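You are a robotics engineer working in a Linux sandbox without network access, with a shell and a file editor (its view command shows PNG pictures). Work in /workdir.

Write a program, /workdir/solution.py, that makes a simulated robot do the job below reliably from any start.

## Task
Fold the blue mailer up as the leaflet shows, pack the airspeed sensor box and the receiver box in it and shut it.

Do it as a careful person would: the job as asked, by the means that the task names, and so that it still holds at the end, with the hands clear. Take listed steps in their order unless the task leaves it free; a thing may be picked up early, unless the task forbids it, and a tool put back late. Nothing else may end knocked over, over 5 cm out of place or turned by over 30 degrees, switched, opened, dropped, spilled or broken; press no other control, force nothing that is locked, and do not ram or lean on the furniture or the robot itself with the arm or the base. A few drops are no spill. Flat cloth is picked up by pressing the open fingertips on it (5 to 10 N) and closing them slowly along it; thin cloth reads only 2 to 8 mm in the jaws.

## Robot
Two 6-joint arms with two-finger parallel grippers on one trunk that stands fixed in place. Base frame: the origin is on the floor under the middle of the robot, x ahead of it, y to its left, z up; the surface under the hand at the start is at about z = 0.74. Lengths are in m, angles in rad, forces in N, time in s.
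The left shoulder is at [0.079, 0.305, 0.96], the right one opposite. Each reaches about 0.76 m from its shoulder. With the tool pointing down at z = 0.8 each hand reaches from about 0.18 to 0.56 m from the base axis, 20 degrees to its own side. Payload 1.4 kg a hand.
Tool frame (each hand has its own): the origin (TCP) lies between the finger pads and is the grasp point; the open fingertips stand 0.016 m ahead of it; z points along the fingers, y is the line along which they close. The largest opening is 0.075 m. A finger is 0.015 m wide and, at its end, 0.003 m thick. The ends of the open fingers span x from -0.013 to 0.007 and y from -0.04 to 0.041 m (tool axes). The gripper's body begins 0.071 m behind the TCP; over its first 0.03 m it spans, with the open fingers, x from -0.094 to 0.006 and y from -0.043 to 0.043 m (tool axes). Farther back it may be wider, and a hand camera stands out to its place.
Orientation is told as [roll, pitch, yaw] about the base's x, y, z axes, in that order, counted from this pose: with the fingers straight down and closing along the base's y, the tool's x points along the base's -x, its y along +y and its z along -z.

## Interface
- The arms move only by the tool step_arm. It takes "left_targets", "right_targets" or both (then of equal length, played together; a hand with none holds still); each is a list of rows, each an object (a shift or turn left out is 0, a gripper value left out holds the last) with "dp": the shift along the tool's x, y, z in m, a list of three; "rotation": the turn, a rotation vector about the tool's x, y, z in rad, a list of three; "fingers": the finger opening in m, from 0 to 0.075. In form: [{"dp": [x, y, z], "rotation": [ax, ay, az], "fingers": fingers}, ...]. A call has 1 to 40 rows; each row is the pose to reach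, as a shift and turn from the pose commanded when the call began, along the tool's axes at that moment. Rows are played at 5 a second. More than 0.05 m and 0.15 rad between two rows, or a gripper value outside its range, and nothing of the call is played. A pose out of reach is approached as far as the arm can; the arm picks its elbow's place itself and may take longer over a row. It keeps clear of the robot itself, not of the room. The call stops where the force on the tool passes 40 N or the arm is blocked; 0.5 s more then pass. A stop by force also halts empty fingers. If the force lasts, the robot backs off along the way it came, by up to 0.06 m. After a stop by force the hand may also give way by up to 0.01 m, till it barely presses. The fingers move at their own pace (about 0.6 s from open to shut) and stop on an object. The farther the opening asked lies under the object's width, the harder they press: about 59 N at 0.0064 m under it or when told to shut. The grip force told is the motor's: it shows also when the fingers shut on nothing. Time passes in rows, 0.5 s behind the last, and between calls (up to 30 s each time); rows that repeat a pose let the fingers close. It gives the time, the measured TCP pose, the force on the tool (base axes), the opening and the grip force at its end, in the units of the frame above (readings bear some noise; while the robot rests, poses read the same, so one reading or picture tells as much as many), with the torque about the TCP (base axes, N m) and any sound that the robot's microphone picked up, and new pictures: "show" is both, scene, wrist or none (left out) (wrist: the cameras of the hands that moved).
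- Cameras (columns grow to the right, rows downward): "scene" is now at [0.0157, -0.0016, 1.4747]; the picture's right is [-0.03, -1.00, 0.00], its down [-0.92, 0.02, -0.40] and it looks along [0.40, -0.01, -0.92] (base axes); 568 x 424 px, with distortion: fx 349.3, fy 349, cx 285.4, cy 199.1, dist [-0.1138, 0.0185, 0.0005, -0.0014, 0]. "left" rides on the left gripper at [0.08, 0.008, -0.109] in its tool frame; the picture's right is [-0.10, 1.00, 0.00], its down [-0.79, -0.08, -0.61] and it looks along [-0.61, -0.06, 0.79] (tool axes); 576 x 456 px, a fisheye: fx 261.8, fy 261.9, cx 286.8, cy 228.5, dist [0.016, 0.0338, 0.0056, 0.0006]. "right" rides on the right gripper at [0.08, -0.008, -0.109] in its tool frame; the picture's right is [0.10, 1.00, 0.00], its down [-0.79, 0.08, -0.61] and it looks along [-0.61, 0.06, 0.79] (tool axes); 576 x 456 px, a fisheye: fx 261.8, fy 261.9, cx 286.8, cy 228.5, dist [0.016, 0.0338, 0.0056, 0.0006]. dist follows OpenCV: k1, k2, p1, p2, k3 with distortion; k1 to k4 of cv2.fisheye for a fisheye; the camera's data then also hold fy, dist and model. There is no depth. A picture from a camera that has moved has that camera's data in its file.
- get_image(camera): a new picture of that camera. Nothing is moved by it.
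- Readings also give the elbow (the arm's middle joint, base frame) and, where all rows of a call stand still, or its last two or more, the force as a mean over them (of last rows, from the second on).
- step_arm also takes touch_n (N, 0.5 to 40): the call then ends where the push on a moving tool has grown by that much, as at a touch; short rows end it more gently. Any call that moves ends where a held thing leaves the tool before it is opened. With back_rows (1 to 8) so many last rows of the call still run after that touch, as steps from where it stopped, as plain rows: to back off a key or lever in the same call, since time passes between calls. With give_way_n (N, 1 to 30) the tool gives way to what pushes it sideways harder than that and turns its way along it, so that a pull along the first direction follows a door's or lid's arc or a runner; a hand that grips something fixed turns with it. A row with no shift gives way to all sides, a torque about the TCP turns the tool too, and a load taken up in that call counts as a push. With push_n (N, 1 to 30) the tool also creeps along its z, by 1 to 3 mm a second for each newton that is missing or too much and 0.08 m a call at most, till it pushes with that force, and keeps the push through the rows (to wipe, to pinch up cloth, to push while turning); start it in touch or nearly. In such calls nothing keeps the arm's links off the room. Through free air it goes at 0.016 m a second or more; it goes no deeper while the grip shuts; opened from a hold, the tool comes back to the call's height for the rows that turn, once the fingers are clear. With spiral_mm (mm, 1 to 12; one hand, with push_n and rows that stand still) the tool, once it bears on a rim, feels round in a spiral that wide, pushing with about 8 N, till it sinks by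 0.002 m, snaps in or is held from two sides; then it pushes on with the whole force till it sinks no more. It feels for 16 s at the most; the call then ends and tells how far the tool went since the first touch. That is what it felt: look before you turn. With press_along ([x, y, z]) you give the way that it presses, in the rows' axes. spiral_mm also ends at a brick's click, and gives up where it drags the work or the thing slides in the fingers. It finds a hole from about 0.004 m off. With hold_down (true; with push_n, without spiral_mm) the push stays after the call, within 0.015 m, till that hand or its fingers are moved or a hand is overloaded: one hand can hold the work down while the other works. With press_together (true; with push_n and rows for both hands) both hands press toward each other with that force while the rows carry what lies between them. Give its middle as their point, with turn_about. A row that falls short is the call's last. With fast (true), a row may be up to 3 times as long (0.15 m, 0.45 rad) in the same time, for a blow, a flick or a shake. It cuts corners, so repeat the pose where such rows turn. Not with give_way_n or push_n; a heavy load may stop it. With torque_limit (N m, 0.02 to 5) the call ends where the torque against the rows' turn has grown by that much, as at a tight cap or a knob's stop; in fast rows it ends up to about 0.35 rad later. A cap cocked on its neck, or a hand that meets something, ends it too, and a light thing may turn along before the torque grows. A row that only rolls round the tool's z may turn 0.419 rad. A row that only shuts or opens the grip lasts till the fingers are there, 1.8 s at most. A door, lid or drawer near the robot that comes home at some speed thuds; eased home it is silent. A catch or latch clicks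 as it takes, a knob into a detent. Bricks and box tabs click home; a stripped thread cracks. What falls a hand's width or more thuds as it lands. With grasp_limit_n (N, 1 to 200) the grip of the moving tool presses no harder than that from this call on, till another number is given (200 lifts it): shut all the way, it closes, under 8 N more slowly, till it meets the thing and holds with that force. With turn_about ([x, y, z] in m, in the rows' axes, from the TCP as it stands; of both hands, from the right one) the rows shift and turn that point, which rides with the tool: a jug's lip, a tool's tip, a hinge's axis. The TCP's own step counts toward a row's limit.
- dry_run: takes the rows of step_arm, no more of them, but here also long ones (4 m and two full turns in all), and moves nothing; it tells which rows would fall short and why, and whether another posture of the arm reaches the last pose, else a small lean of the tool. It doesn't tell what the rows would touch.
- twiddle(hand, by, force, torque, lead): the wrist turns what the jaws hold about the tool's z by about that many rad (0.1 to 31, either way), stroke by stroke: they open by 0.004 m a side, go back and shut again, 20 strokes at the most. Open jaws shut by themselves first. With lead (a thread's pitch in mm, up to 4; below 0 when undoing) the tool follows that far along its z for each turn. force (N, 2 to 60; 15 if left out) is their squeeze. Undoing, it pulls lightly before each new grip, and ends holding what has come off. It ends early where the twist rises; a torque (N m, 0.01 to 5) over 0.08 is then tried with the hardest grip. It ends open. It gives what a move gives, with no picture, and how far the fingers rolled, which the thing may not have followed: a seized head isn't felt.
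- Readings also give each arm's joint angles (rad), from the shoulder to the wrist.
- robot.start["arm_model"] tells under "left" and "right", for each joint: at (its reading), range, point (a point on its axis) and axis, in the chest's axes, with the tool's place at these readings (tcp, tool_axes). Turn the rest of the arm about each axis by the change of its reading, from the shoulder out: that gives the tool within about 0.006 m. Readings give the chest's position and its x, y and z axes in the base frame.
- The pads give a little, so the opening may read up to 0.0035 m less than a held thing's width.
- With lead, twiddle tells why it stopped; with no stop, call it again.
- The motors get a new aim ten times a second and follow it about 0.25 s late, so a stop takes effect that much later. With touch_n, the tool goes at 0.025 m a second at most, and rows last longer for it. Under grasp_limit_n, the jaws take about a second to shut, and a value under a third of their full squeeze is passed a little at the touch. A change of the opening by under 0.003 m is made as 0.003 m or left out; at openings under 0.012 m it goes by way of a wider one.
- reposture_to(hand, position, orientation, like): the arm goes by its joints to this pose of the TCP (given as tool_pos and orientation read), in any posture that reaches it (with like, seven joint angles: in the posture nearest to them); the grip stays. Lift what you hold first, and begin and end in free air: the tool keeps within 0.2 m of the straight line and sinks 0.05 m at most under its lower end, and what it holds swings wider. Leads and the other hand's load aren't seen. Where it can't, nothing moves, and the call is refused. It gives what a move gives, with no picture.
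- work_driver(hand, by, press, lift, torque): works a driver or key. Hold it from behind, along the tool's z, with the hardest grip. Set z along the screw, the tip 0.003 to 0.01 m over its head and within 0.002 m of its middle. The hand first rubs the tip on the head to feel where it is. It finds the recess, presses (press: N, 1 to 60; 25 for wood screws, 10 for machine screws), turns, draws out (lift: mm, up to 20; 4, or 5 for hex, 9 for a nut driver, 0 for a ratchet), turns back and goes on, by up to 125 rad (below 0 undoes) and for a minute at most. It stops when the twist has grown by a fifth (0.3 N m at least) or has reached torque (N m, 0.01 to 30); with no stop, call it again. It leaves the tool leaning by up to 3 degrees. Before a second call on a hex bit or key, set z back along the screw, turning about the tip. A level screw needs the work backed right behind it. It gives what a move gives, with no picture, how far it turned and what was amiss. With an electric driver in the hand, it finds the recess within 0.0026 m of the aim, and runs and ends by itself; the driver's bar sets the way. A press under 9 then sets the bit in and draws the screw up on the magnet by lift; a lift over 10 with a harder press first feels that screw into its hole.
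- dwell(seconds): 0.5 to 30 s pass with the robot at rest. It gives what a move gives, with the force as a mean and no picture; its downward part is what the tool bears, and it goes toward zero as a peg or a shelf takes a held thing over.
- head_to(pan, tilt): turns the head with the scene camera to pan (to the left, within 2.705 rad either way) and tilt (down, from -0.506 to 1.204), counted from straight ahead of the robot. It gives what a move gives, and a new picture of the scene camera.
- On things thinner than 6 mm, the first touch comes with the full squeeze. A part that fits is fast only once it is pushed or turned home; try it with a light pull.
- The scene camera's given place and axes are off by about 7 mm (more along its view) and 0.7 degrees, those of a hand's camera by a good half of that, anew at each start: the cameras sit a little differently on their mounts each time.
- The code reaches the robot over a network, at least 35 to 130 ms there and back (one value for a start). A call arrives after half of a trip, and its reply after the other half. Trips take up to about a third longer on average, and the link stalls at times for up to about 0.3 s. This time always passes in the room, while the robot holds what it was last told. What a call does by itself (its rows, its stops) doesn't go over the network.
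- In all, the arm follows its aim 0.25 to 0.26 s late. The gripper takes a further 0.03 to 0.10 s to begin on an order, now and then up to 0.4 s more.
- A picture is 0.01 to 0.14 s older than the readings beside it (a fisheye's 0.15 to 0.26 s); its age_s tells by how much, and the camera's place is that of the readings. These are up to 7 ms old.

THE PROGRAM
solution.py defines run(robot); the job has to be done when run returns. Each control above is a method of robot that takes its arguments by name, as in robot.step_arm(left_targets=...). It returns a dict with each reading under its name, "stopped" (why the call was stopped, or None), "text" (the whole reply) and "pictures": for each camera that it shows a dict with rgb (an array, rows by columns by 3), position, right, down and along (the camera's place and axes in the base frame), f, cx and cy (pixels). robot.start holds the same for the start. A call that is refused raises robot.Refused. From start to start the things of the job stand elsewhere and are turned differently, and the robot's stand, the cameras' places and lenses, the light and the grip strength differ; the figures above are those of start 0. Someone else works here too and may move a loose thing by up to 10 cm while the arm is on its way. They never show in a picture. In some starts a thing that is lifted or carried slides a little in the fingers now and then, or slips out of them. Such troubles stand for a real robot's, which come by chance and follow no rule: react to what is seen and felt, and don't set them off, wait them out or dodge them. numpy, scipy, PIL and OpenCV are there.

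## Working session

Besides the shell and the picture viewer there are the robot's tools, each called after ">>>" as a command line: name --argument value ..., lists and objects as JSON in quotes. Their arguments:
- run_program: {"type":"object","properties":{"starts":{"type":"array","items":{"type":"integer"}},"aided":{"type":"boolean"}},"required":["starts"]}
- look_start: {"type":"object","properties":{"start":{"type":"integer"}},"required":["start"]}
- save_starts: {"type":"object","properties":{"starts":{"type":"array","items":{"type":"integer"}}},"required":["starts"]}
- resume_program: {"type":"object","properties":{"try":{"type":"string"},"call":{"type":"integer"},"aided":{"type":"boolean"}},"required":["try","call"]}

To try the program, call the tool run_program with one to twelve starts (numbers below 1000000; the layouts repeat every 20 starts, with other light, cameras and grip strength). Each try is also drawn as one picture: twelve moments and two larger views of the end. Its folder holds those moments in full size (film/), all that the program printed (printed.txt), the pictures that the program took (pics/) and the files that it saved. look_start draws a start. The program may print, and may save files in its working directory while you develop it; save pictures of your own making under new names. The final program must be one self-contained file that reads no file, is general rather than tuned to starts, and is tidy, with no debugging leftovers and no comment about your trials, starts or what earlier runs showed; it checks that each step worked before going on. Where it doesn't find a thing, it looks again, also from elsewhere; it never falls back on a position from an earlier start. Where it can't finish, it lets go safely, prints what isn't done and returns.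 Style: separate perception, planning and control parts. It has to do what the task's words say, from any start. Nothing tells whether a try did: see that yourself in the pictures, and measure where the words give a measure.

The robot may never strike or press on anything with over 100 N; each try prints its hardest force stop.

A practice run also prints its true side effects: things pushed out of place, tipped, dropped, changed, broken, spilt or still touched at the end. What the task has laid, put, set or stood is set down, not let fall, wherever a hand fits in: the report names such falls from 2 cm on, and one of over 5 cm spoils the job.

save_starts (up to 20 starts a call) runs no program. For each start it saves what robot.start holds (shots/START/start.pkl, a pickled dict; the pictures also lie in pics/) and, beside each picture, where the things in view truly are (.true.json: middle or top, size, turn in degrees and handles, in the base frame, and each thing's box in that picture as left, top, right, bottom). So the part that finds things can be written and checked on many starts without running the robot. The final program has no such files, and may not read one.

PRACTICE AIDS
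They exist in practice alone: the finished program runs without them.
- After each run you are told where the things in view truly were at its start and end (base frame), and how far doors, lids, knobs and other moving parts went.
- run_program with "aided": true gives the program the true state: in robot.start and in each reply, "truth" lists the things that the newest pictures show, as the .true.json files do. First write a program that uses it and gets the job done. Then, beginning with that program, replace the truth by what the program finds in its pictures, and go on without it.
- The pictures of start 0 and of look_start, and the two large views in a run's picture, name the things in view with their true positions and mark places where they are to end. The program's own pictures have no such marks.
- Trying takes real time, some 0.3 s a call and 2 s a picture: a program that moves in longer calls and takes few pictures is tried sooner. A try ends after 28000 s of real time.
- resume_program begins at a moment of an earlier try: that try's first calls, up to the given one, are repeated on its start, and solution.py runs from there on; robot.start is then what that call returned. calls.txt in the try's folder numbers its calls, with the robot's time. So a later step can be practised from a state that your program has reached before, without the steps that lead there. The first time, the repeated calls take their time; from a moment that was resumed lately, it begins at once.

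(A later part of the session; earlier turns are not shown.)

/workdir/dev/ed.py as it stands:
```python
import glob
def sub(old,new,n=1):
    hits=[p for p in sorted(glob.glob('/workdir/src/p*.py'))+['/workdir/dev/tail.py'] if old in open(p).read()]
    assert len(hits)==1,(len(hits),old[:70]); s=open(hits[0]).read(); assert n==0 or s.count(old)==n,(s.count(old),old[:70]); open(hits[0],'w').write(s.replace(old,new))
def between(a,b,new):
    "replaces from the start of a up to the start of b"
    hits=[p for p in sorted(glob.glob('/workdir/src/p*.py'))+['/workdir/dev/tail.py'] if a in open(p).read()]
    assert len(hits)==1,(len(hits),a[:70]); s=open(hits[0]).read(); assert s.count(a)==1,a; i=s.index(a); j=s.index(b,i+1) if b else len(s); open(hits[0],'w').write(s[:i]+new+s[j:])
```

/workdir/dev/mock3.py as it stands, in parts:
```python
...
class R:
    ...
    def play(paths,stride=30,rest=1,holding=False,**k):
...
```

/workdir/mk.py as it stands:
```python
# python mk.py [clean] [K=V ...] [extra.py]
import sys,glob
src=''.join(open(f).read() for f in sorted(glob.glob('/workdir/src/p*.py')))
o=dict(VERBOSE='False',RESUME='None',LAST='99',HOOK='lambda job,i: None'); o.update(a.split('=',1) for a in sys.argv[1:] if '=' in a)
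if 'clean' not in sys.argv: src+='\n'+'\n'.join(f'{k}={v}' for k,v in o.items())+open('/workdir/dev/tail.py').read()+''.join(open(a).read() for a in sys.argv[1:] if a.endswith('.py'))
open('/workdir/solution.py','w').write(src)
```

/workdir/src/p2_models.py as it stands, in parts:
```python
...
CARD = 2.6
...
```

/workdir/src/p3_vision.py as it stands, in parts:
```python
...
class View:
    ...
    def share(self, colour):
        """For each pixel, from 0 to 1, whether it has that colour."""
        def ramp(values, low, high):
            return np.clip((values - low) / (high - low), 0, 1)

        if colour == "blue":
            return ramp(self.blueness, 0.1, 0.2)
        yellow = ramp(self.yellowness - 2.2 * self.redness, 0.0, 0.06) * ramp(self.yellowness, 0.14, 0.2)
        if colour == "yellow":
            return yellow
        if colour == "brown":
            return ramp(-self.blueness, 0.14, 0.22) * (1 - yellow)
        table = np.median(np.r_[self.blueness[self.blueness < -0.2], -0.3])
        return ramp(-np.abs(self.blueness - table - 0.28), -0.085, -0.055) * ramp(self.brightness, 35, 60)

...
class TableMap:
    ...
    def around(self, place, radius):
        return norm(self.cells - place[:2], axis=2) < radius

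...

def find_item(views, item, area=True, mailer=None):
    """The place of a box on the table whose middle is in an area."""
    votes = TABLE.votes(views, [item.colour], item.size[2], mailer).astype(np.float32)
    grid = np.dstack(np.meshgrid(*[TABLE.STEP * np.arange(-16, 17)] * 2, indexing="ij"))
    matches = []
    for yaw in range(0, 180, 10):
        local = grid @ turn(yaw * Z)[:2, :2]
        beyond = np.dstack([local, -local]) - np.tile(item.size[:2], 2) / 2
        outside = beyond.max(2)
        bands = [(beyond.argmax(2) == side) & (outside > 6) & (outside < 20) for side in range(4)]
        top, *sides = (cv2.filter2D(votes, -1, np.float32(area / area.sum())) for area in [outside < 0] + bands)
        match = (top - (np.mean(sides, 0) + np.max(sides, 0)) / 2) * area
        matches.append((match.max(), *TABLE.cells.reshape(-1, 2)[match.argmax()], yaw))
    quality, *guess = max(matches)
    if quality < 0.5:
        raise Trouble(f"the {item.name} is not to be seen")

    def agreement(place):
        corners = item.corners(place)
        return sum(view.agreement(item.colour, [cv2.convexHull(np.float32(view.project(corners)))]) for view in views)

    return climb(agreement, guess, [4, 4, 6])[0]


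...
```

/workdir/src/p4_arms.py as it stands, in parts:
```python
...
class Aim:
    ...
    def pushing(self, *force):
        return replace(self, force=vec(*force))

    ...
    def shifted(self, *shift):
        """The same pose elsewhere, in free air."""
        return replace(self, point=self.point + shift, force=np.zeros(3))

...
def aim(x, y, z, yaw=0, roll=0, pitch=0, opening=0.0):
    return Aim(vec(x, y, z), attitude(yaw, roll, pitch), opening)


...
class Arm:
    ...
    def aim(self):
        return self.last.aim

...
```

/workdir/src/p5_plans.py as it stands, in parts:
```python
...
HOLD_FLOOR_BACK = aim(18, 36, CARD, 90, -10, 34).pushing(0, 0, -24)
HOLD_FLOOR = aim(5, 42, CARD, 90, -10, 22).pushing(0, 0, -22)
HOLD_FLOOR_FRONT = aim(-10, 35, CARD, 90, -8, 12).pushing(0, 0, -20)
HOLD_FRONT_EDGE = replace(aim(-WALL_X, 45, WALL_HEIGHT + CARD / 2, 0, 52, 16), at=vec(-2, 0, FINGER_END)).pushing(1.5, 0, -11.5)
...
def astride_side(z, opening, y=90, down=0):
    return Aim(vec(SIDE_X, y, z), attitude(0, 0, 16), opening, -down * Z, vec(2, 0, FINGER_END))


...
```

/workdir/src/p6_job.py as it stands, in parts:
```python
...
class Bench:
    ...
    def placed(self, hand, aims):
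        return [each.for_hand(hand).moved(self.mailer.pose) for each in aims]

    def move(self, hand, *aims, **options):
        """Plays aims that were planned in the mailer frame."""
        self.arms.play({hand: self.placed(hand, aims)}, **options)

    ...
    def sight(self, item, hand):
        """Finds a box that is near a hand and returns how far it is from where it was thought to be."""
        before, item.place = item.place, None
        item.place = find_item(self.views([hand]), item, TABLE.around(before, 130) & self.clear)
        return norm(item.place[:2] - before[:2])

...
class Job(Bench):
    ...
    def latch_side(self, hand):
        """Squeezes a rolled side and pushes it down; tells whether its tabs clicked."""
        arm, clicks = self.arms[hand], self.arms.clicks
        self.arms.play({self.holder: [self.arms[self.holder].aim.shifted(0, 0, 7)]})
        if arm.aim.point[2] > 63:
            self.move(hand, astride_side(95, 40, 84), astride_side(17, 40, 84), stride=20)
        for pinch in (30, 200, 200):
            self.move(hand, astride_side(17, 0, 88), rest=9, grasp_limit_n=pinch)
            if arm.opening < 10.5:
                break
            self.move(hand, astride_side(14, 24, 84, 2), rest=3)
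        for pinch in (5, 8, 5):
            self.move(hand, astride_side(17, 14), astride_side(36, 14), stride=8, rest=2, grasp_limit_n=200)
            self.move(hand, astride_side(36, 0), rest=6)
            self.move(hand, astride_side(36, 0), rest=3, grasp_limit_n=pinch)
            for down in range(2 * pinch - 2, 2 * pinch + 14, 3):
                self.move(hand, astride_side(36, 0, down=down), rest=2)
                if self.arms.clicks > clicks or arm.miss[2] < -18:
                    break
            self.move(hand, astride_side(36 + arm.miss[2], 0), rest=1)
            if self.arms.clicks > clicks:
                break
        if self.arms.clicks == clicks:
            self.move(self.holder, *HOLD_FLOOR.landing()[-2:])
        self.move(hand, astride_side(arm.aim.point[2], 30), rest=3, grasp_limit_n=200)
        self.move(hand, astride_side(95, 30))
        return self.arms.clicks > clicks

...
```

```bash
cd /workdir; cat src/p1_geometry.py src/p2_models.py; cat src/p4_arms.py
```

```text
"""Folds a blue mailer, packs two small boxes in it and shuts it.

Lengths are in mm, angles in degrees and forces in N, unless stated otherwise.
The table frame is the base frame raised to the table top. The mailer frame lies under
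the middle of the mailer's floor, with x towards the lid. Motions are planned for the
left hand and the left half of the mailer, and mirrored for the right.
"""
import re
from collections import Counter
from contextlib import suppress
from copy import copy
from dataclasses import dataclass, field, replace
from functools import cached_property

import cv2
import numpy as np
from numpy.linalg import inv, norm
from scipy.ndimage import map_coordinates
from scipy.optimize import least_squares
from scipy.spatial.transform import Rotation

HANDS = ("left", "right")
OTHER = {"left": "right", "right": "left"}
SIGN = {"left": 1, "right": -1}
TABLE_HEIGHT = 740.0


class Trouble(Exception):
    """Something did not go as planned."""


# ----------------------------------------------------------------------------------------
# Geometry
# ----------------------------------------------------------------------------------------

X, Y, Z = np.eye(3)
FINGERS_DOWN = np.diag([-1.0, 1.0, -1.0])


def vec(*values):
    return np.array(values, float)


def cos_sin(angle):
    return np.cos(np.radians(angle)), np.sin(np.radians(angle))


def turn(vector):
    """Rotation matrix of a rotation vector."""
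    return cv2.Rodrigues(np.radians(np.asarray(vector, float)))[0]


def turn_vector(matrix):
    return np.degrees(Rotation.from_matrix(matrix).as_rotvec())


def nearest_turn(matrix):
    u, _, vt = np.linalg.svd(np.asarray(matrix, float))
    return u @ vt


def frame(rotation=np.eye(3), origin=(0, 0, 0)):
    result = np.eye(4)
    result[:3, :3], result[:3, 3] = rotation, origin
    return result


def flat_frame(x, y, yaw):
    return frame(turn(yaw * Z), (x, y, 0))


def hinge_frame(point, axis, angle):
    rotation = turn(angle * axis)
    return frame(rotation, point - rotation @ point)


def apply(transform, points):
    return np.asarray(points, float) @ transform[:3, :3].T + transform[:3, 3]


def twist(point, axis):
    """Spatial velocity of a turn by one degree about a line."""
    return np.radians(np.r_[axis, np.cross(point, axis)])


def slide(direction):
    """Spatial velocity of a shift by one mm."""
    return np.r_[0, 0, 0, direction]


def rectangle(x0, x1, y0, y1):
    return [(x0, y0), (x1, y0), (x1, y1), (x0, y1)]


def mirrored(half):
    """Whole outline from its left half."""
    return half + [(x, -y) for x, y in half[::-1]]

# ----------------------------------------------------------------------------------------
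# Shapes of the mailer, the boxes and the hands
# ----------------------------------------------------------------------------------------

CARD = 2.6
WALL_X, SIDE_Y, WALL_HEIGHT = 56.4, 93.2, 63.1
LID_X, TUCK_X = 119.3, 229.2
EAR_Y, INNER_Y, INNER_END, WING_Y, WING_END = 90.0, 163.0, 223.6, 82.0, 136.0


@dataclass
class Panel:
    """A piece of the flat blank, hinged on its parent."""
    parent: str
    pivot: np.ndarray
    axis: np.ndarray
    outline: np.ndarray


def make_panels():
    """The floor, walls, lid and tuck, and the side panels named "left ear" and so on."""
    def panel(parent, x, y, axis, outline):
        return Panel(parent, vec(x, y, CARD / 2), axis, np.array(outline, float))

    panels = {
        "floor": panel(None, 0, 0, Z, rectangle(-WALL_X, WALL_X, -SIDE_Y, SIDE_Y)),
        "front": panel("floor", -WALL_X, 0, Y, mirrored(
            [(-109.5, 2), (-112.4, 7), (-119.5, 10), (-119.5, EAR_Y), (-WALL_X, EAR_Y)])),
        "back": panel("floor", WALL_X, 0, -Y, rectangle(WALL_X, LID_X, -EAR_Y, EAR_Y)),
        "lid": panel("back", LID_X, 0, -Y, rectangle(LID_X, TUCK_X, -WING_Y, WING_Y)),
        "tuck": panel("lid", TUCK_X, 0, -Y, mirrored(
            [(TUCK_X, 77.6), (268, 77.6), (278, 75), (285.3, 67.6), (288, 57.6)])),
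    }
    ear = [(59.6, EAR_Y), (117.2, EAR_Y), (115.6, 119), (101.2, 141.6), (60, 141.6)]
    wing = [(120.4, WING_Y), (126.8, 100), (135, 111.5), (144, 120), (156, 129), (168.8, WING_END),
            (204, WING_END), (223, 84), (223, WING_Y)]
    for side in HANDS:
        for name, parent, y, outline in (
                ("back ear", "back", EAR_Y, ear),
                ("front ear", "front", EAR_Y, [(-x, y) for x, y in ear]),
                ("outer", "floor", SIDE_Y, rectangle(-57.2, 57.2, SIDE_Y, 156.3)),
                ("top", side + " outer", 156.3, rectangle(-53.4, 53.4, 156.3, INNER_Y)),
                ("inner", side + " top", INNER_Y,
                 [(-53.4, INNER_Y), (53.4, INNER_Y), (50.6, INNER_END), (-50.6, INNER_END)]),
                ("wing", "lid", WING_Y, wing)):
            panels[f"{side} {name}"] = panel(parent, 0, SIGN[side] * y, SIGN[side] * X,
                                             np.array(outline) * [1, SIGN[side]])
    return panels


PANELS = make_panels()
PANEL_NUMBER = {name: number for number, name in enumerate(PANELS)}


def carried_by(crease):
    """Names of the panels that turn with a crease."""
    return [crease] + [name for child, panel in PANELS.items() if panel.parent == crease
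                       for name in carried_by(child)]


def panel_frames(angles, pose=np.eye(4)):
    """For each panel, the frame that takes its points from the flat blank to where they are."""
    frames = {None: pose}
    for name, panel in PANELS.items():
        frames[name] = frames[panel.parent] @ hinge_frame(panel.pivot, panel.axis, angles.get(name, 0))
    return {name: frames[name] for name in PANELS}


class Blank:
    """The flat blank as a map of its panels and as points along their edges."""
    CORNER = vec(-130, -235)

    def __init__(self):
        self.map = np.full((860, 940), -1, np.int16)
        points, normals, owners = [], [], []
        for number, panel in enumerate(PANELS.values()):
            corners = panel.outline
            cv2.fillPoly(self.map, [np.int32(2 * (corners - self.CORNER))[:, ::-1]], number)
            way = np.sign(cv2.contourArea(np.float32(corners), oriented=True))
            for a, b in zip(corners, np.roll(corners, -1, 0)):
                count = int(norm(b - a) / 5)
                for t in (np.arange(count) + 0.5) / max(count, 1):
                    points.append([*(a + t * (b - a)), CARD / 2])
                    normals.append(way * vec(b[1] - a[1], a[0] - b[0], 0) / norm(b - a))
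                    owners.append(number)
        self.points, self.normals, self.owners = np.array(points), np.array(normals), np.array(owners)
        self.cut = self.panel_at(self.points + 1.2 * self.normals) < 0
        self.rims = [np.array([[*(a + t * (b - a)), CARD / 2]
                               for a, b in zip(panel.outline, np.roll(panel.outline, -1, 0))
                               for t in np.arange(0, 1, 1 / (1 + int(norm(b - a) / 25)))])
                     for panel in PANELS.values()]

    def panel_at(self, points):
        cell = np.clip(2 * (points[..., :2] - self.CORNER), 0, np.array(self.map.shape) - 1).astype(int)
        return self.map[cell[..., 0], cell[..., 1]]

    def first_met(self, frames, eye, points):
        """How far along the ray to each point (1 is at the point) a panel is met, and which one."""
        origins = (eye - frames[:, None, :3, 3]) @ frames[:, :3, :3]
        rays = (points - eye) @ frames[:, :3, :3]
        along = (CARD / 2 - origins[..., 2]) / (rays[..., 2] + 1e-9)
        hit = (along > 0) & (self.panel_at(origins + along[..., None] * rays) == np.arange(len(frames))[:, None])
        along = np.where(hit, along, np.inf)
        return along.min(0), along.argmin(0)


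BLANK = Blank()


@dataclass(frozen=True)
class Mailer:
    """Where the mailer is (x, y, yaw) and how far each crease is folded."""
    place: np.ndarray
    angles: dict = field(default_factory=dict)
    lift: np.ndarray = field(default_factory=lambda: np.zeros(3))   # height, roll and pitch of its floor

    @property
    def pose(self):
        return flat_frame(*self.place)

    @cached_property
    def frames(self):
        return panel_frames(self.angles, self.pose @ frame(turn([*self.lift[1:], 0]), self.lift[0] * Z))

    def __getitem__(self, crease):
        return self.angles.get(crease, 0.0)

    def folded(self, angles):
        return replace(self, angles={**self.angles, **angles})

    def edges(self):
        """Points along the panels' edges, the way out of the panel at each and the panel's normal."""
        placed = np.array(list(self.frames.values()))[BLANK.owners]
        points, outward = (np.einsum("nij,nj->ni", placed[:, :3, :3], each) for each in (BLANK.points, BLANK.normals))
        return points + placed[:, :3, 3], outward, placed[:, :3, 2]

    def faces(self):
        return [apply(placed, rim) for placed, rim in zip(self.frames.values(), BLANK.rims)]


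@dataclass
class Item:
    """A box to be packed; its place is x, y and the yaw of its long side."""
    name: str
    colour: str
    size: np.ndarray
    place: np.ndarray = None
    packed: bool = False

    def __str__(self):
        return self.name

    def corners(self, place, margin=0.0):
        x, y = self.size[:2] / 2 + margin
        return apply(flat_frame(*place), block(-x, x, -y, y, 0, self.size[2]))


def block(x0, x1, y0, y1, z0, z1):
    return np.array([(x, y, z) for x in (x0, x1) for y in (y0, y1) for z in (z0, z1)], float)


def hand_parts(opening):
    """Convex pieces of a hand, in its tool frame."""
    parts = [block(-94, 6, -43, 43, -101, -71), block(-77, -11, -33, 33, -270, -101)]
    for sign in (1, -1):
        sections = [[(x, sign * (opening / 2 + y), z) for x in (x0, x1) for y in (0, thickness)]
                    for z, x0, x1, thickness in ((16, -8, 3, 2.5), (-12, -29, 4, 6), (-42, -55, 6, 17),
                                                 (-58, -99, 7, 23), (-72, -99, 8, 23))]
        parts += [np.array(a + b, float) for a, b in zip(sections, sections[1:])]
    return parts

# ----------------------------------------------------------------------------------------
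# Control
# ----------------------------------------------------------------------------------------

DRIVEN_JOINTS = [0, 1, 3, 4, 5, 6]
JOINT_STIFFNESS = vec(80, 80, 80, 12, 12, 10) * 1000 * np.pi / 180   # N mm per degree
JOINT_LAG = vec(0.12, 0.25, 0.25, 0.2, 0.18, 0.16)                   # by which friction holds a joint back
MOST_LEAD = 140.0, 23.5                                              # of command over tool, lest it count as blocked
READY_JOINTS = vec(15, 25, 100, 35, 80, 0)
ZEROED_JOINTS = vec(0, 53, 134, -6, 75, 1)                           # where the tool's read position is best
FINGER_END = 16.0
CAMERA = vec(80, 0, -109)
TRUNK_X = 200.0                                                      # a camera nearer than this may meet the trunk


class Chain:
    """Kinematics of one arm in the table frame."""

    def __init__(self, start, hand):
        model = start["arm_model"][hand]
        chest = frame(nearest_turn(np.transpose(start["chest axes"])),
                      1000 * np.array(start["chest position"]) - TABLE_HEIGHT * Z)
        self.reference = np.degrees(model["at"])[DRIVEN_JOINTS]
        self.points = apply(chest, 1000 * np.array(model["point"])[DRIVEN_JOINTS])
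        axes = np.array(model["axis"])[DRIVEN_JOINTS] @ chest[:3, :3].T
        self.axes = axes / norm(axes, axis=1, keepdims=True)
        self.tool = chest @ frame(nearest_turn(np.transpose(model["tool_axes"])),
                                  1000 * np.array(model["tcp"]))
        self.low, self.high = np.degrees(model["range"])[DRIVEN_JOINTS].T

    def corrected(self, offsets, shift):
        """The chain that gives the true tool frame from joint readings with these offsets."""
        drift = self.forward(ZEROED_JOINTS + offsets)[0] - self.forward(ZEROED_JOINTS)[0]
        move, chain = frame(origin=shift - drift[:3, 3]), copy(self)
        chain.reference, chain.points, chain.tool = self.reference - offsets, apply(move, self.points), move @ self.tool
        return chain

    def forward(self, joints):
        """The tool frame, and a point and the direction of each joint axis."""
        link, points, axes = np.eye(4), [], []
        for point, axis, angle in zip(self.points, self.axes, joints - self.reference):
            points.append(apply(link, point))
            axes.append(link[:3, :3] @ axis)
            link = link @ hinge_frame(point, axis, angle)
        return link @ self.tool, np.array(points), np.array(axes)

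    def inverse(self, tool, joints, at=(0, 0, 0), margin=0.0):
        """Joints for a tool frame. Near a joint limit the tool leans so that its point `at` stays.

        Also returns how far that point misses and by how much the tool leans.
        """
        low, high = self.low + margin, self.high - margin
        low[2] += 2 * margin
        goal, weight = apply(tool, at), vec(1, 1, 1, 0.35, 0.35, 0.35)
        for _ in range(60):
            now, points, axes = self.forward(joints)
            point = apply(now, at)
            error = np.r_[goal - point, turn_vector(tool[:3, :3] @ now[:3, :3].T)]
            jacobian = np.vstack([np.radians(np.cross(axes, point - points)).T, axes.T])
            free = np.ones(6, bool)
            while True:
                moving = jacobian * weight[:, None] * free
                step = np.linalg.solve(moving.T @ moving + 1e-5 * np.eye(6), moving.T @ (error * weight))
                stuck = ((joints <= low) & (step < 0)) | ((joints >= high) & (step > 0))
                if not stuck.any():
                    break
                free &= ~stuck
            step *= 15 / max(np.abs(step).max(), 15)
            before, joints = joints, np.clip(joints + step, low, high)
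            if np.abs(joints - before).max() < 1e-3:
                break
        return joints, norm(error[:3]), norm(error[3:])


@dataclass
class Aim:
    """The tool's point `at` is to be at `point` and to exert `force` there."""
    point: np.ndarray
    attitude: np.ndarray
    opening: float = 0.0
    force: np.ndarray = field(default_factory=lambda: np.zeros(3))
    at: np.ndarray = field(default_factory=lambda: FINGER_END * Z)

    @property
    def tool(self):
        return frame(self.attitude, self.point - self.attitude @ self.at)

    def moved(self, transform):
        rotation = transform[:3, :3]
        return Aim(apply(transform, self.point), rotation @ self.attitude, self.opening,
                   rotation @ self.force, self.at)

    def for_hand(self, hand):
        flip = vec(1, SIGN[hand], 1)
        return Aim(self.point * flip, self.attitude * flip * flip[:, None], self.opening,
                   self.force * flip, self.at * flip)

    def pushing(self, *force):
        return replace(self, force=vec(*force))

    def opened(self, opening):
        return replace(self, opening=opening)

    def shifted(self, *shift):
        """The same pose elsewhere, in free air."""
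        return replace(self, point=self.point + shift, force=np.zeros(3))

    def landing(self):
        """Aims that come down gently on this one."""
        return [self.shifted(0, 0, height) for height in (20, 9, 5, 1)] + [self]

    def backed(self, distance):
        return self.shifted(*(-distance * self.attitude[:, 2]))

    def steps_to(self, goal, stride):
        """Evenly spaced aims from here to the goal."""
        start = apply(self.tool, goal.at)
        swing = turn_vector(self.attitude.T @ goal.attitude)
        count = 1 + int(max(norm(goal.point - start) / stride, norm(swing) / max(0.21 * stride, 2),
                            norm((goal.tool - self.tool)[:3, 3]) / 35, norm(goal.force - self.force) / 3))
        return [Aim(start + t * (goal.point - start), self.attitude @ turn(t * swing),
                    self.opening + t * (goal.opening - self.opening),
                    self.force + t * (goal.force - self.force), goal.at)
                for t in np.arange(1, count + 1) / count]


def attitude(yaw=0, roll=0, pitch=0):
    """Yaw swings the camera from the robot's side outward, roll leans the hand outward
    (at yaw 90 away from the robot) and pitch lowers the camera."""
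    return turn(-yaw * Z) @ turn(-roll * X) @ turn(-pitch * Y) @ FINGERS_DOWN


def aim(x, y, z, yaw=0, roll=0, pitch=0, opening=0.0):
    return Aim(vec(x, y, z), attitude(yaw, roll, pitch), opening)


@dataclass
class Row:
    """An aim, the joints for it and the way they last turned, and the frame to command."""
    aim: Aim
    joints: np.ndarray
    heading: np.ndarray
    command: np.ndarray

    def split_to(self, row):
        """The next row, with more before it if it is too far for one."""
        step = inv(self.command) @ row.command
        shift, swing = step[:3, 3], turn_vector(step[:3, :3])
        count = 1 + int(max(norm(shift) / 48, norm(swing) / 8.4))
        return [replace(row, command=self.command @ frame(turn(t * swing), t * shift))
                for t in np.arange(1, count + 1) / count]


class Arm:
    """What is known of one arm: its last command, its readings and their errors."""

    def __init__(self, start, hand):
        self.hand, self.read_chain = hand, Chain(start, hand)
        self.mount = np.zeros(6)          # shift and turn of the camera on its mount
        self.sag = 0.0                    # how much lower the fingers are felt to be than the camera tells
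        self.calibrate(np.zeros(12))
        self.note(start)
        self.anchor(self.opening)
        self.adrift = False               # whether the robot's command may differ from the last row

    def calibrate(self, errors):
        """Errors: of the six joint readings, of the arm's place and of the camera's turn about the fingertips."""
        self.errors = errors.copy()
        self.chain = self.read_chain.corrected(errors[:6], errors[6:9] - self.sag * Z)

    def note(self, reply):
        hand = self.hand
        self.reading = frame(Rotation.from_euler("xyz", reply[hand + "_orientation"]).as_matrix() @ FINGERS_DOWN,
                             1000 * np.array(reply[hand + "_tool_pos"]) - TABLE_HEIGHT * Z)
        rough = np.degrees(reply[hand + "_joint angles"])[DRIVEN_JOINTS]
        self.joints = self.read_chain.inverse(self.reading, rough, margin=-3)[0]
        self.opening = 1000 * reply[hand + "_gripper_width"]

    def anchor(self, opening):
        """Takes the place where the arm is for the one that it was told."""
        tool = self.tool
        here = Aim(apply(tool, FINGER_END * Z), tool[:3, :3], opening)
        self.last, self.adrift = Row(here, self.joints, np.zeros(6), self.reading), True

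    def skip_to(self, goal):
        """Takes an aim for the last one, for the robot to find its own way there."""
        joints = self.chain.inverse(goal.tool, READY_JOINTS, goal.at, margin=6)[0]
        self.last, self.adrift = Row(goal, joints, np.zeros(6), self.read_chain.forward(joints)[0]), True

    def restate(self):
        """Brings the last aim in line with a new calibration."""
        tool = self.chain.forward(self.last.joints)[0]
        self.last.aim = replace(self.aim, point=apply(tool, self.aim.at), attitude=tool[:3, :3])

    @property
    def tool(self):
        return self.chain.forward(self.joints)[0]

    @property
    def aim(self):
        return self.last.aim

    @property
    def miss(self):
        return apply(self.tool, self.aim.at) - self.aim.point

    @property
    def softness(self):
        """By how many mm the aimed point gives way to each N."""
        tool, points, axes = self.chain.forward(self.joints)
        levers = np.cross(axes, apply(tool, self.aim.at) - points)
        return levers.T * np.radians(1 / JOINT_STIFFNESS) @ levers + 0.8 * np.eye(3)

    def reaches(self, goal, lean=3):
        _, miss, leaning = self.chain.inverse(goal.tool, READY_JOINTS, goal.at, margin=6)
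        return miss < 2 and leaning < lean and apply(goal.tool, CAMERA)[0] > TRUNK_X

    def plan(self, aims, stride):
        """Rows that take the soft joints through the aims, against their friction and the forces."""
        rows = [self.last]
        for goal in aims:
            for step in rows[-1].aim.steps_to(goal, stride):
                joints, miss, lean = self.chain.inverse(step.tool, rows[-1].joints, step.at, margin=6)
                if miss > 5 or lean > 25:
                    raise Trouble(f"a place is out of the {self.hand} arm's reach")
                tool, points, axes = self.chain.forward(joints)
                torque = np.cross(axes, apply(tool, step.at) - points) @ step.force
                heading = np.clip(rows[-1].heading + 2 * (joints - rows[-1].joints), -1, 1)
                lead = torque / JOINT_STIFFNESS
                lead /= max(1, norm(np.radians(lead) @ np.cross(axes, tool[:3, 3] - points)) / MOST_LEAD[0],
                            norm(lead @ axes) / MOST_LEAD[1])
                told = np.clip(joints + lead + heading * JOINT_LAG, self.chain.low + 1, self.chain.high - 1)
                rows += rows[-1].split_to(Row(step, joints, heading, self.read_chain.forward(told)[0]))
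        return rows[1:]


class Arms:
    """Plays aims, given in the table frame, on both arms."""

    def __init__(self, robot):
        self.robot = robot
        self.arm = {hand: Arm(robot.start, hand) for hand in HANDS}
        self.clicks = 0

    def __getitem__(self, hand):
        return self.arm[hand]

    def call(self, control, **options):
        try:
            reply = getattr(self.robot, control)(**options)
        except self.robot.Refused as refusal:
            raise Trouble(f"refused: {refusal}") from refusal
        if control != "get_image":
            for arm in self.arm.values():
                arm.note(reply)
        self.clicks += sum(line.count("click") for line in reply["text"].splitlines() if "heard" in line)
        return reply

    def picture(self, hand):
        return self.call("get_image", camera=hand)["pictures"][hand]

    def wait(self, seconds):
        self.call("dwell", seconds=seconds)

    def play(self, paths, stride=30, rest=1, holding=False, **options):
        """Moves each named hand through its aims and rests for some rows.

        Unless the hand is `holding` something, it goes on when a thing leaves its fingers.
        """
        plans = {hand: self[hand].plan(aims, stride) for hand, aims in paths.items()}
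        count = max(map(len, plans.values())) + rest
        plans = {hand: plan + plan[-1:] * (count - len(plan)) for hand, plan in plans.items()}
        while count:
            reply = self.send({hand: plan[:40] for hand, plan in plans.items()}, **options)
            done, stop = min(count, 40), reply["stopped"] or ("out of reach" in reply["text"] and "a row fell short")
            if stop:
                moving = list(plans)
                if reply["stopped"]:    # a stop takes the command off the resting hand, too
                    plans = {hand: plans.get(hand, [self[hand].last] * count) for hand in HANDS}
                for hand in plans:
                    self[hand].anchor(self[hand].opening if hand in moving and not holding else self[hand].aim.opening)
                if holding or "held thing" not in stop:
                    raise Trouble(stop)
                done = min(int(re.search(r"row (\d+)", stop).group(1)), done) - 1
                ways = {hand: self[hand].last.split_to(plan[done]) for hand, plan in plans.items()}
                longest = max(map(len, ways.values()))
                plans = {hand: way + way[-1:] * (longest - len(way)) + plans[hand][done + 1:]
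                         for hand, way in ways.items()}
            else:
                plans = {hand: plan[done:] for hand, plan in plans.items()}
            count = max(map(len, plans.values()))

    def track(self, hand, aims, limit, mask=np.eye(3), **options):
        """Goes from aim to aim, adding up to `limit` to their force as the hand is found to lag."""
        arm, extra = self[hand], np.zeros(3)
        for goal, part in zip(aims, np.broadcast_to(mask, (len(aims), 3, 3))):
            self.play({hand: [replace(goal, force=goal.force + part @ extra)]}, rest=0, **options)
            extra = part @ extra - 0.7 * np.linalg.pinv(part @ arm.softness @ part, 1e-3) @ arm.miss
            extra *= limit / max(norm(extra), limit)

    def send(self, plans, **options):
        for hand, plan in plans.items():
            origin = inv(self[hand].last.command)
            steps = [(origin @ row.command, row.aim.opening) for row in plan]
            options[hand + "_targets"] = [
                dict(dp=(step[:3, 3] / 1000).tolist(), rotation=np.radians(turn_vector(step[:3, :3])).tolist(),
                     fingers=float(np.clip(opening, 0, 75)) / 1000) for step, opening in steps]
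        reply = self.call("step_arm", show="none", **options)
        for hand, plan in plans.items():
            self[hand].last = plan[-1]
        return reply

    def resync(self, hand):
        """Tells the arm its last command outright; rows are relative and lose it at a stop."""
        command = self[hand].last.command
        self.call("reposture_to", hand=hand, position=((command[:3, 3] + TABLE_HEIGHT * Z) / 1000).tolist(),
                  orientation=Rotation.from_matrix(command[:3, :3] @ FINGERS_DOWN).as_euler("xyz").tolist(),
                  like=np.insert(np.radians(self[hand].last.joints), 2, 0).tolist())
        self[hand].adrift = False
```

```bash
cd /workdir; cat dev/mock3.py; cat dev/st.py dev/ev.py dev/moved.py
```

```text
# python dev/mock3.py y0 [x0]: plays all steps after the survey on ideal arms; reports reach, chest and hand gaps
import sys; sys.path.insert(0,'/workdir/dev')
import geo,numpy as np
exec(open('/workdir/dev/real.py').read())
def M(T): T=T.copy(); T[:3,3]=T[:3,3]/1000+[0,0,.74]; return T
st=pickle.load(open('/workdir/shots/9/start.pkl','rb'))
class R:
    start=st; Refused=RuntimeError
def mock(y0,x0=None,steps=None):
    job=Job(R()); A=job.arms; W={}
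    def play(paths,stride=30,rest=1,holding=False,**k):
        plans={h:A[h].plan(a,stride) for h,a in paths.items()}; n=max(map(len,plans.values())); W['t']=W.get('t',0)+.2*(n+rest)+.6
        for i in range(n-1,-1,-1):
            rows=[plans[h][min(i,len(plans[h])-1)] if h in plans else A[h].last for h in HANDS]; T=[A[h].chain.forward(r.joints)[0] for h,r in zip(HANDS,rows)]
            for h,r,t in zip(HANDS,rows,T):
                if h in plans:
                    W['lean']=max(W.get('lean',(0,)),(round(norm(turn_vector(t[:3,:3].T@r.aim.attitude))),h[0]))
                    if t[0,3]<330: W['chest']=min(W.get('chest',(99,)),(geo.chest(M(t),r.aim.opening/1000),h[0]))
            for key,U in (('gap',T),('cgap',[r.command for r in rows])):
                if norm(U[0][:3,3]-U[1][:3,3])<260: W[key]=min(W.get(key,(99,)),geo.handgap(M(U[0]),rows[0].aim.opening/1000,M(U[1]),rows[1].aim.opening/1000),geo.handgap(M(U[1]),rows[1].aim.opening/1000,M(U[0]),rows[0].aim.opening/1000))
        for h,p in plans.items():
            A[h].last=p[-1]; A[h].joints=p[-1].joints; A[h].opening=max(p[-1].aim.opening,W.get('w',2.2))
    A.play=play; A.wait=lambda s:W.update(t=W['t']+s)
    def look(*a,**k): job.doubts={}; return 0
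    job.look=look; job.views=lambda *a:[]; job.sight=lambda *a:0; job.sight_packed=lambda i,v:vars(i).update(packed=True); globals()['has_left']=lambda *a:False; job.better_spot=lambda i:None; L=job.latch_side; job.latch_side=lambda h:L(h) or True
    job.flat_place=vec(268,y0,5); job.work_place=vec(x0 or WORK_X,y0,0); job.mailer=Mailer(job.flat_place); job.withdraw(*HANDS)
    job.items[0].place=vec(545,y0+215,0); job.items[1].place=vec(510,y0-200,90); total=0
    for i in range(40):
        if steps: f,*a=steps(job,i) or [None]
        else: f,*a=next(job.open_steps(),[None])
        if not f: break
        W.clear(); e=''
        if f.__name__=='pack': W['w']=a[0].size[1]
        try: f(*a); job.take_stock()
        except Trouble as t: print(y0,f.__name__,a,t); break
        total+=W.pop('t',0); W.pop('w',0)
        o={k:v for k,v in W.items() if (k=='lean' and v[0]>2) or (k=='chest' and v[0]<10) or ('gap' in k and v[0]<35)}
        if o or e: print(y0,i,f.__name__,a if f.__name__!='pack' else '',o,e)
    print('time',round(total))
if len(sys.argv)>1:
  for y in sys.argv[1].split(','): mock(float(y),float(sys.argv[2]) if len(sys.argv)>2 else None)
# python dev/st.py 090 : estimate minus truth at every take_stock
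exec(open('/workdir/dev/real.py').read()); G={}
for f in [f for p in sys.argv[1].split(',') for f in sorted(glob.glob(f'/workdir/runs/{p}*/dev.pkl'))]:
    D=pickle.load(open(f,'rb'))
    for L in D['looks']:
        if 'result' in L and len(L['shots'])>1:
            T,a=truth_of(D,L); g=G.setdefault(L['step'],{})
            if T is not None: g.setdefault('place',[]).append(L['result'][0]-T.place)
            for k in L['doubts']:
                if T is not None and k in T.angles and len(L['doubts'])<6: g.setdefault(ab(k)+'?'*(k not in a),[]).append(L['result'][1][k]-T[k])
for k,g in G.items(): print(k,np.mean(g.get('place',[0]),0).round(1),np.std(g.get('place',[0]),0).round(1),' '.join(f"{n}{np.round(v).astype(int).tolist()}".replace(', ',',') for n,v in g.items() if n!='place'))
# python dev/ev.py pattern [step-substring] : one-step evaluation of follow_mailer on logged looks
import os; os.environ['OMP_NUM_THREADS']='1'; os.environ['OPENBLAS_NUM_THREADS']='1'
exec(open('/workdir/dev/real.py').read()); cv2.setNumThreads(1)
for a in sys.argv[3:]: exec(a)
from multiprocessing import Pool
def one(f):
    run=f.split('/')[-2]; D,A=load(run); R=[]
    for L in D['looks']:
        if 'result' not in L or (len(sys.argv)>2 and not re.search(sys.argv[2],L['step'])): continue
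        T,seen=truth_of(D,L)
        if T is None: continue
        V=views_of(A,L); t0=time.process_time(); lift=2 if L['step']=='tilt_floor' or (L['step']=='fold_back_wall' and not L['doubts']) else .2
        m,share=follow_mailer(V,Mailer(*L["prior"]),L["doubts"],lift)
        R.append(dict(run=run,n=L['n'],step=L['step'],hands=''.join(v.arm.hand[0] for v in V),e=m.place-T.place,ang={k:(m[k],seen.get(k),0) for k in L['doubts']},share=share,t=time.process_time()-t0,tilt=L['truth']['blue mailer']['tilt']))
    return R
F=[f for p in sys.argv[1].split(',') for f in sorted(glob.glob(f'/workdir/runs/{p}*/dev.pkl'))]
with Pool(2) as P: R=sum(P.map(one,F,1),[])
pickle.dump(R,open('/workdir/tmp/ev.pkl','wb'))
np.set_printoptions(precision=1)
G={}
for r in R: G.setdefault((r['step'],r['hands'],bool(r['ang'])),[]).append(r)
for k,g in G.items():
    E=np.array([r['e'] for r in g]); ok=norm(E*[1,1,2],axis=1)<12; E=E[ok] if ok.any() else E; a={}
    for r in g:
        for n,(m,t,s) in r['ang'].items():
            if t is not None and abs(m-t)<10: a.setdefault(ab(n),[]).append(m-t)
    print(f"{k[0][:15]:15} {k[1]:2} n{len(g):2} t{np.mean([r['t'] for r in g]):.1f} sh{np.median([r['share'] for r in g]):.2f}/{min(r['share'] for r in g):.2f}",E.mean(0),E.std(0),' '.join(f'{n}{np.mean(v):+.0f}~{np.std(v):.1f}' for n,v in a.items()))
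for r in R:
    bad=' '.join(f'{ab(n)}={m:.0f}/{t:.0f}~{s:.0f}' for n,(m,t,s) in r['ang'].items() if t is not None and abs(m-t)>=10)
    if bad or norm(r['e']*[1,1,2])>8: print(r['run'],r['n'],r['step'],r['hands'],r['e'],bad,f"sh{r['share']:.2f}",f"tilt{r['tilt']}" if r['tilt'] else '')
# python dev/moved.py 105 : when did other things move?
import sys,glob,pickle,numpy as np
for r in sorted(glob.glob(f'/workdir/runs/{sys.argv[1]}_*')):
    D=pickle.load(open(r+'/dev.pkl','rb')); last={}
    for L in D['looks']:
        for k,t in L['truth'].items():
            if k.startswith('blue') or k.endswith(' box') or 'centre' not in t: continue
            p=1000*np.array(t['centre'])
            if k in last and np.linalg.norm(p-last[k][0])>1.5: print(r.split('/')[-1],k,last[k][1:],'->',L['n'],L['step'],last[k][0],p)
            last[k]=(p,L['n'],L['step'])
```

```bash
cd /workdir; cat > tmp/e1.py <<'EOF'
import sys; sys.path.insert(0,'/workdir/dev')
from ed import *
sub('HOLD_FLOOR = aim(5, 42, CARD, 90, -10, 22).pushing(0, 0, -22)\n','HOLD_FLOOR = aim(5, 46, CARD, 90, -10, 23).pushing(0, 0, -22)\nOVER_FLOOR = aim(5, 42, 25, 90, -10, 34)\n')
sub('''        self.arms.play({self.holder: [self.arms[self.holder].aim.shifted(0, 0, 7)]})
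        if arm.aim.point[2] > 63:
            self.move(hand, astride_side(95, 40, 84), astride_side(17, 40, 84), stride=20)
''','''        astride = arm.aim.point[2] < 63
        self.arms.play({self.holder: [self.arms[self.holder].aim.shifted(0, 0, 7), *self.placed(self.holder, [OVER_FLOOR])],
                        hand: self.placed(hand, [astride_side(17, 40, 88, 3)]) if astride else [arm.aim]})
        if not astride:
            self.move(hand, astride_side(95, 40, 84), astride_side(17, 40, 84), stride=20)
''')
sub('''        yellow = ramp(self.yellowness - 2.2 * self.redness, 0.0, 0.06) * ramp(self.yellowness, 0.14, 0.2)
''','''        hue = self.yellowness - 2.2 * self.redness
        table_hue = np.median(np.r_[hue[(self.blueness < -0.2) & (hue < -0.04)], -0.125])
        yellow = ramp(hue - table_hue, 0.07, 0.11) * ramp(self.yellowness, 0.12, 0.17)
''')
sub('def find_item(views, item, area=True, mailer=None):','def find_item(views, item, area=True, mailer=None, least=0.5):')
sub('    if quality < 0.5:','    if quality < least:')
sub('TABLE.around(before, 130) & self.clear)','TABLE.around(before, 130) & self.clear, least=0.35)')
EOF
python tmp/e1.py; python mk.py; python dev/mock3.py 20; cat dev/real.py
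```

```text
20.0 0 pry_wing [] {'gap': (22, 'root-', 'root-')} 
20.0 2 fold_front_wall [] {'gap': (18, 'fin-', 'root-')} 
20.0 6 fold_side ['left'] {'gap': (19, 'body', 'root+'), 'cgap': (27, 'body', 'root-')} 
20.0 7 fold_side ['right'] {'gap': (19, 'body', 'root-'), 'cgap': (27, 'body', 'root+')} 
20.0 8 fold_wing ['left'] {'gap': (17, 'tip+', 'body')} 
20.0 9 fold_wing ['right'] {'gap': (17, 'tip-', 'body')} 
20.0 12 fold_tuck [] {'lean': (9, 'l')} 
time 891
import glob,pickle,time,sys,os
for f in sorted(glob.glob('/workdir/src/p*.py')): exec(compile(open(f).read(),f,'exec'))
np.set_printoptions(precision=2,suppress=True,linewidth=200)
class Still:
    def __init__(s,st): s.start=st
def tru(r,n):
    for t in r.get('truth',[]):
        if t['name']==n: return t
def overlay(view,mailer,reach=3,extra=()):
    im=cv2.resize((255*(view.picture['rgb'][...,::-1]/255.)**0.75).astype(np.uint8),None,fx=2,fy=2,interpolation=cv2.INTER_CUBIC)
    im[cv2.resize(view.usable,None,fx=2,fy=2)<0.5,2]+=50
    p=view.expected_edges(mailer)[0]; o=view.find_edges(mailer,reach)[0]
    for (u,v),d in zip(view.project(p),o): cv2.circle(im,(int(2*u+.5),int(2*v+.5)),2,(0,255,0) if abs(d)<1.5 else (0,0,255),-1)
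    for P in extra: cv2.polylines(im,[cv2.convexHull(np.int32(2*view.project(P)))],True,(255,0,255))
    return im
def survey(s,run='077'):
    st,L=pickle.load(open(f'/workdir/runs/{run}_start{s}/log.pkl','rb')); A=Arms(Still(st)); V=[]
    for r,_ in L:
        [A[h].note(r) for h in HANDS]; V+=[View(A,h,r['pictures'][h]) for h in HANDS]
    return st,A,V
CHEAT=False;VERBOSE=False;RESUME=None;LAST=99
exec(open('/workdir/dev/tail.py').read().split('class Spy')[0])
def load(run):
    D=pickle.load(open(f'/workdir/runs/{run}/dev.pkl','rb')); A=Arms(Still(D['start']))
    for h in HANDS: A[h].sag=(D['cal'][h]+(0,))[2]; A[h].calibrate(D['cal'][h][0]); A[h].mount=D['cal'][h][1]
    return D,A
def views_of(A,L):
    V=[]
    for s in L['shots']:
        for h,(r,j,o) in s['arms'].items(): A[h].reading,A[h].joints,A[h].opening=r,j,o
        V.append(View(A,s['hand'],{**s['pic'],'rgb':cv2.imdecode(s['pic']['rgb'],1)}))
    return V
def truth_of(D,L):
    p,a=true_mailer(L['truth'])
    if p is None: return None,a
    M=D['G']@flat_frame(*p); return Mailer(vec(M[0,3],M[1,3],turn_vector(M[:3,:3])[2]),{**L['known'],**a}),a
def wire(view,mailer,scale=1,edges=True):
    im=cv2.resize((255*(view.picture['rgb'][...,::-1]/255.)**0.7).astype(np.uint8),None,fx=scale,fy=scale,interpolation=cv2.INTER_CUBIC)
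    im[cv2.resize(view.usable,im.shape[1::-1])<0.5,2]+=40
    if edges:
        p=view.expected_edges(mailer)[0]; o=view.find_edges(mailer,3)[0]
        for (u,v),d in zip(view.project(p),o): cv2.circle(im,(int(scale*u+.5),int(scale*v+.5)),1,(0,255,0) if abs(d)<1.5 else (0,0,255),-1)
    return im
def sheet(ims,cols=3,name='tmp/a.png'):
    ims=ims+[ims[0]*0]*(-len(ims)%cols); cv2.imwrite('/workdir/'+name,np.vstack([np.hstack(ims[i:i+cols]) for i in range(0,len(ims),cols)]))
```

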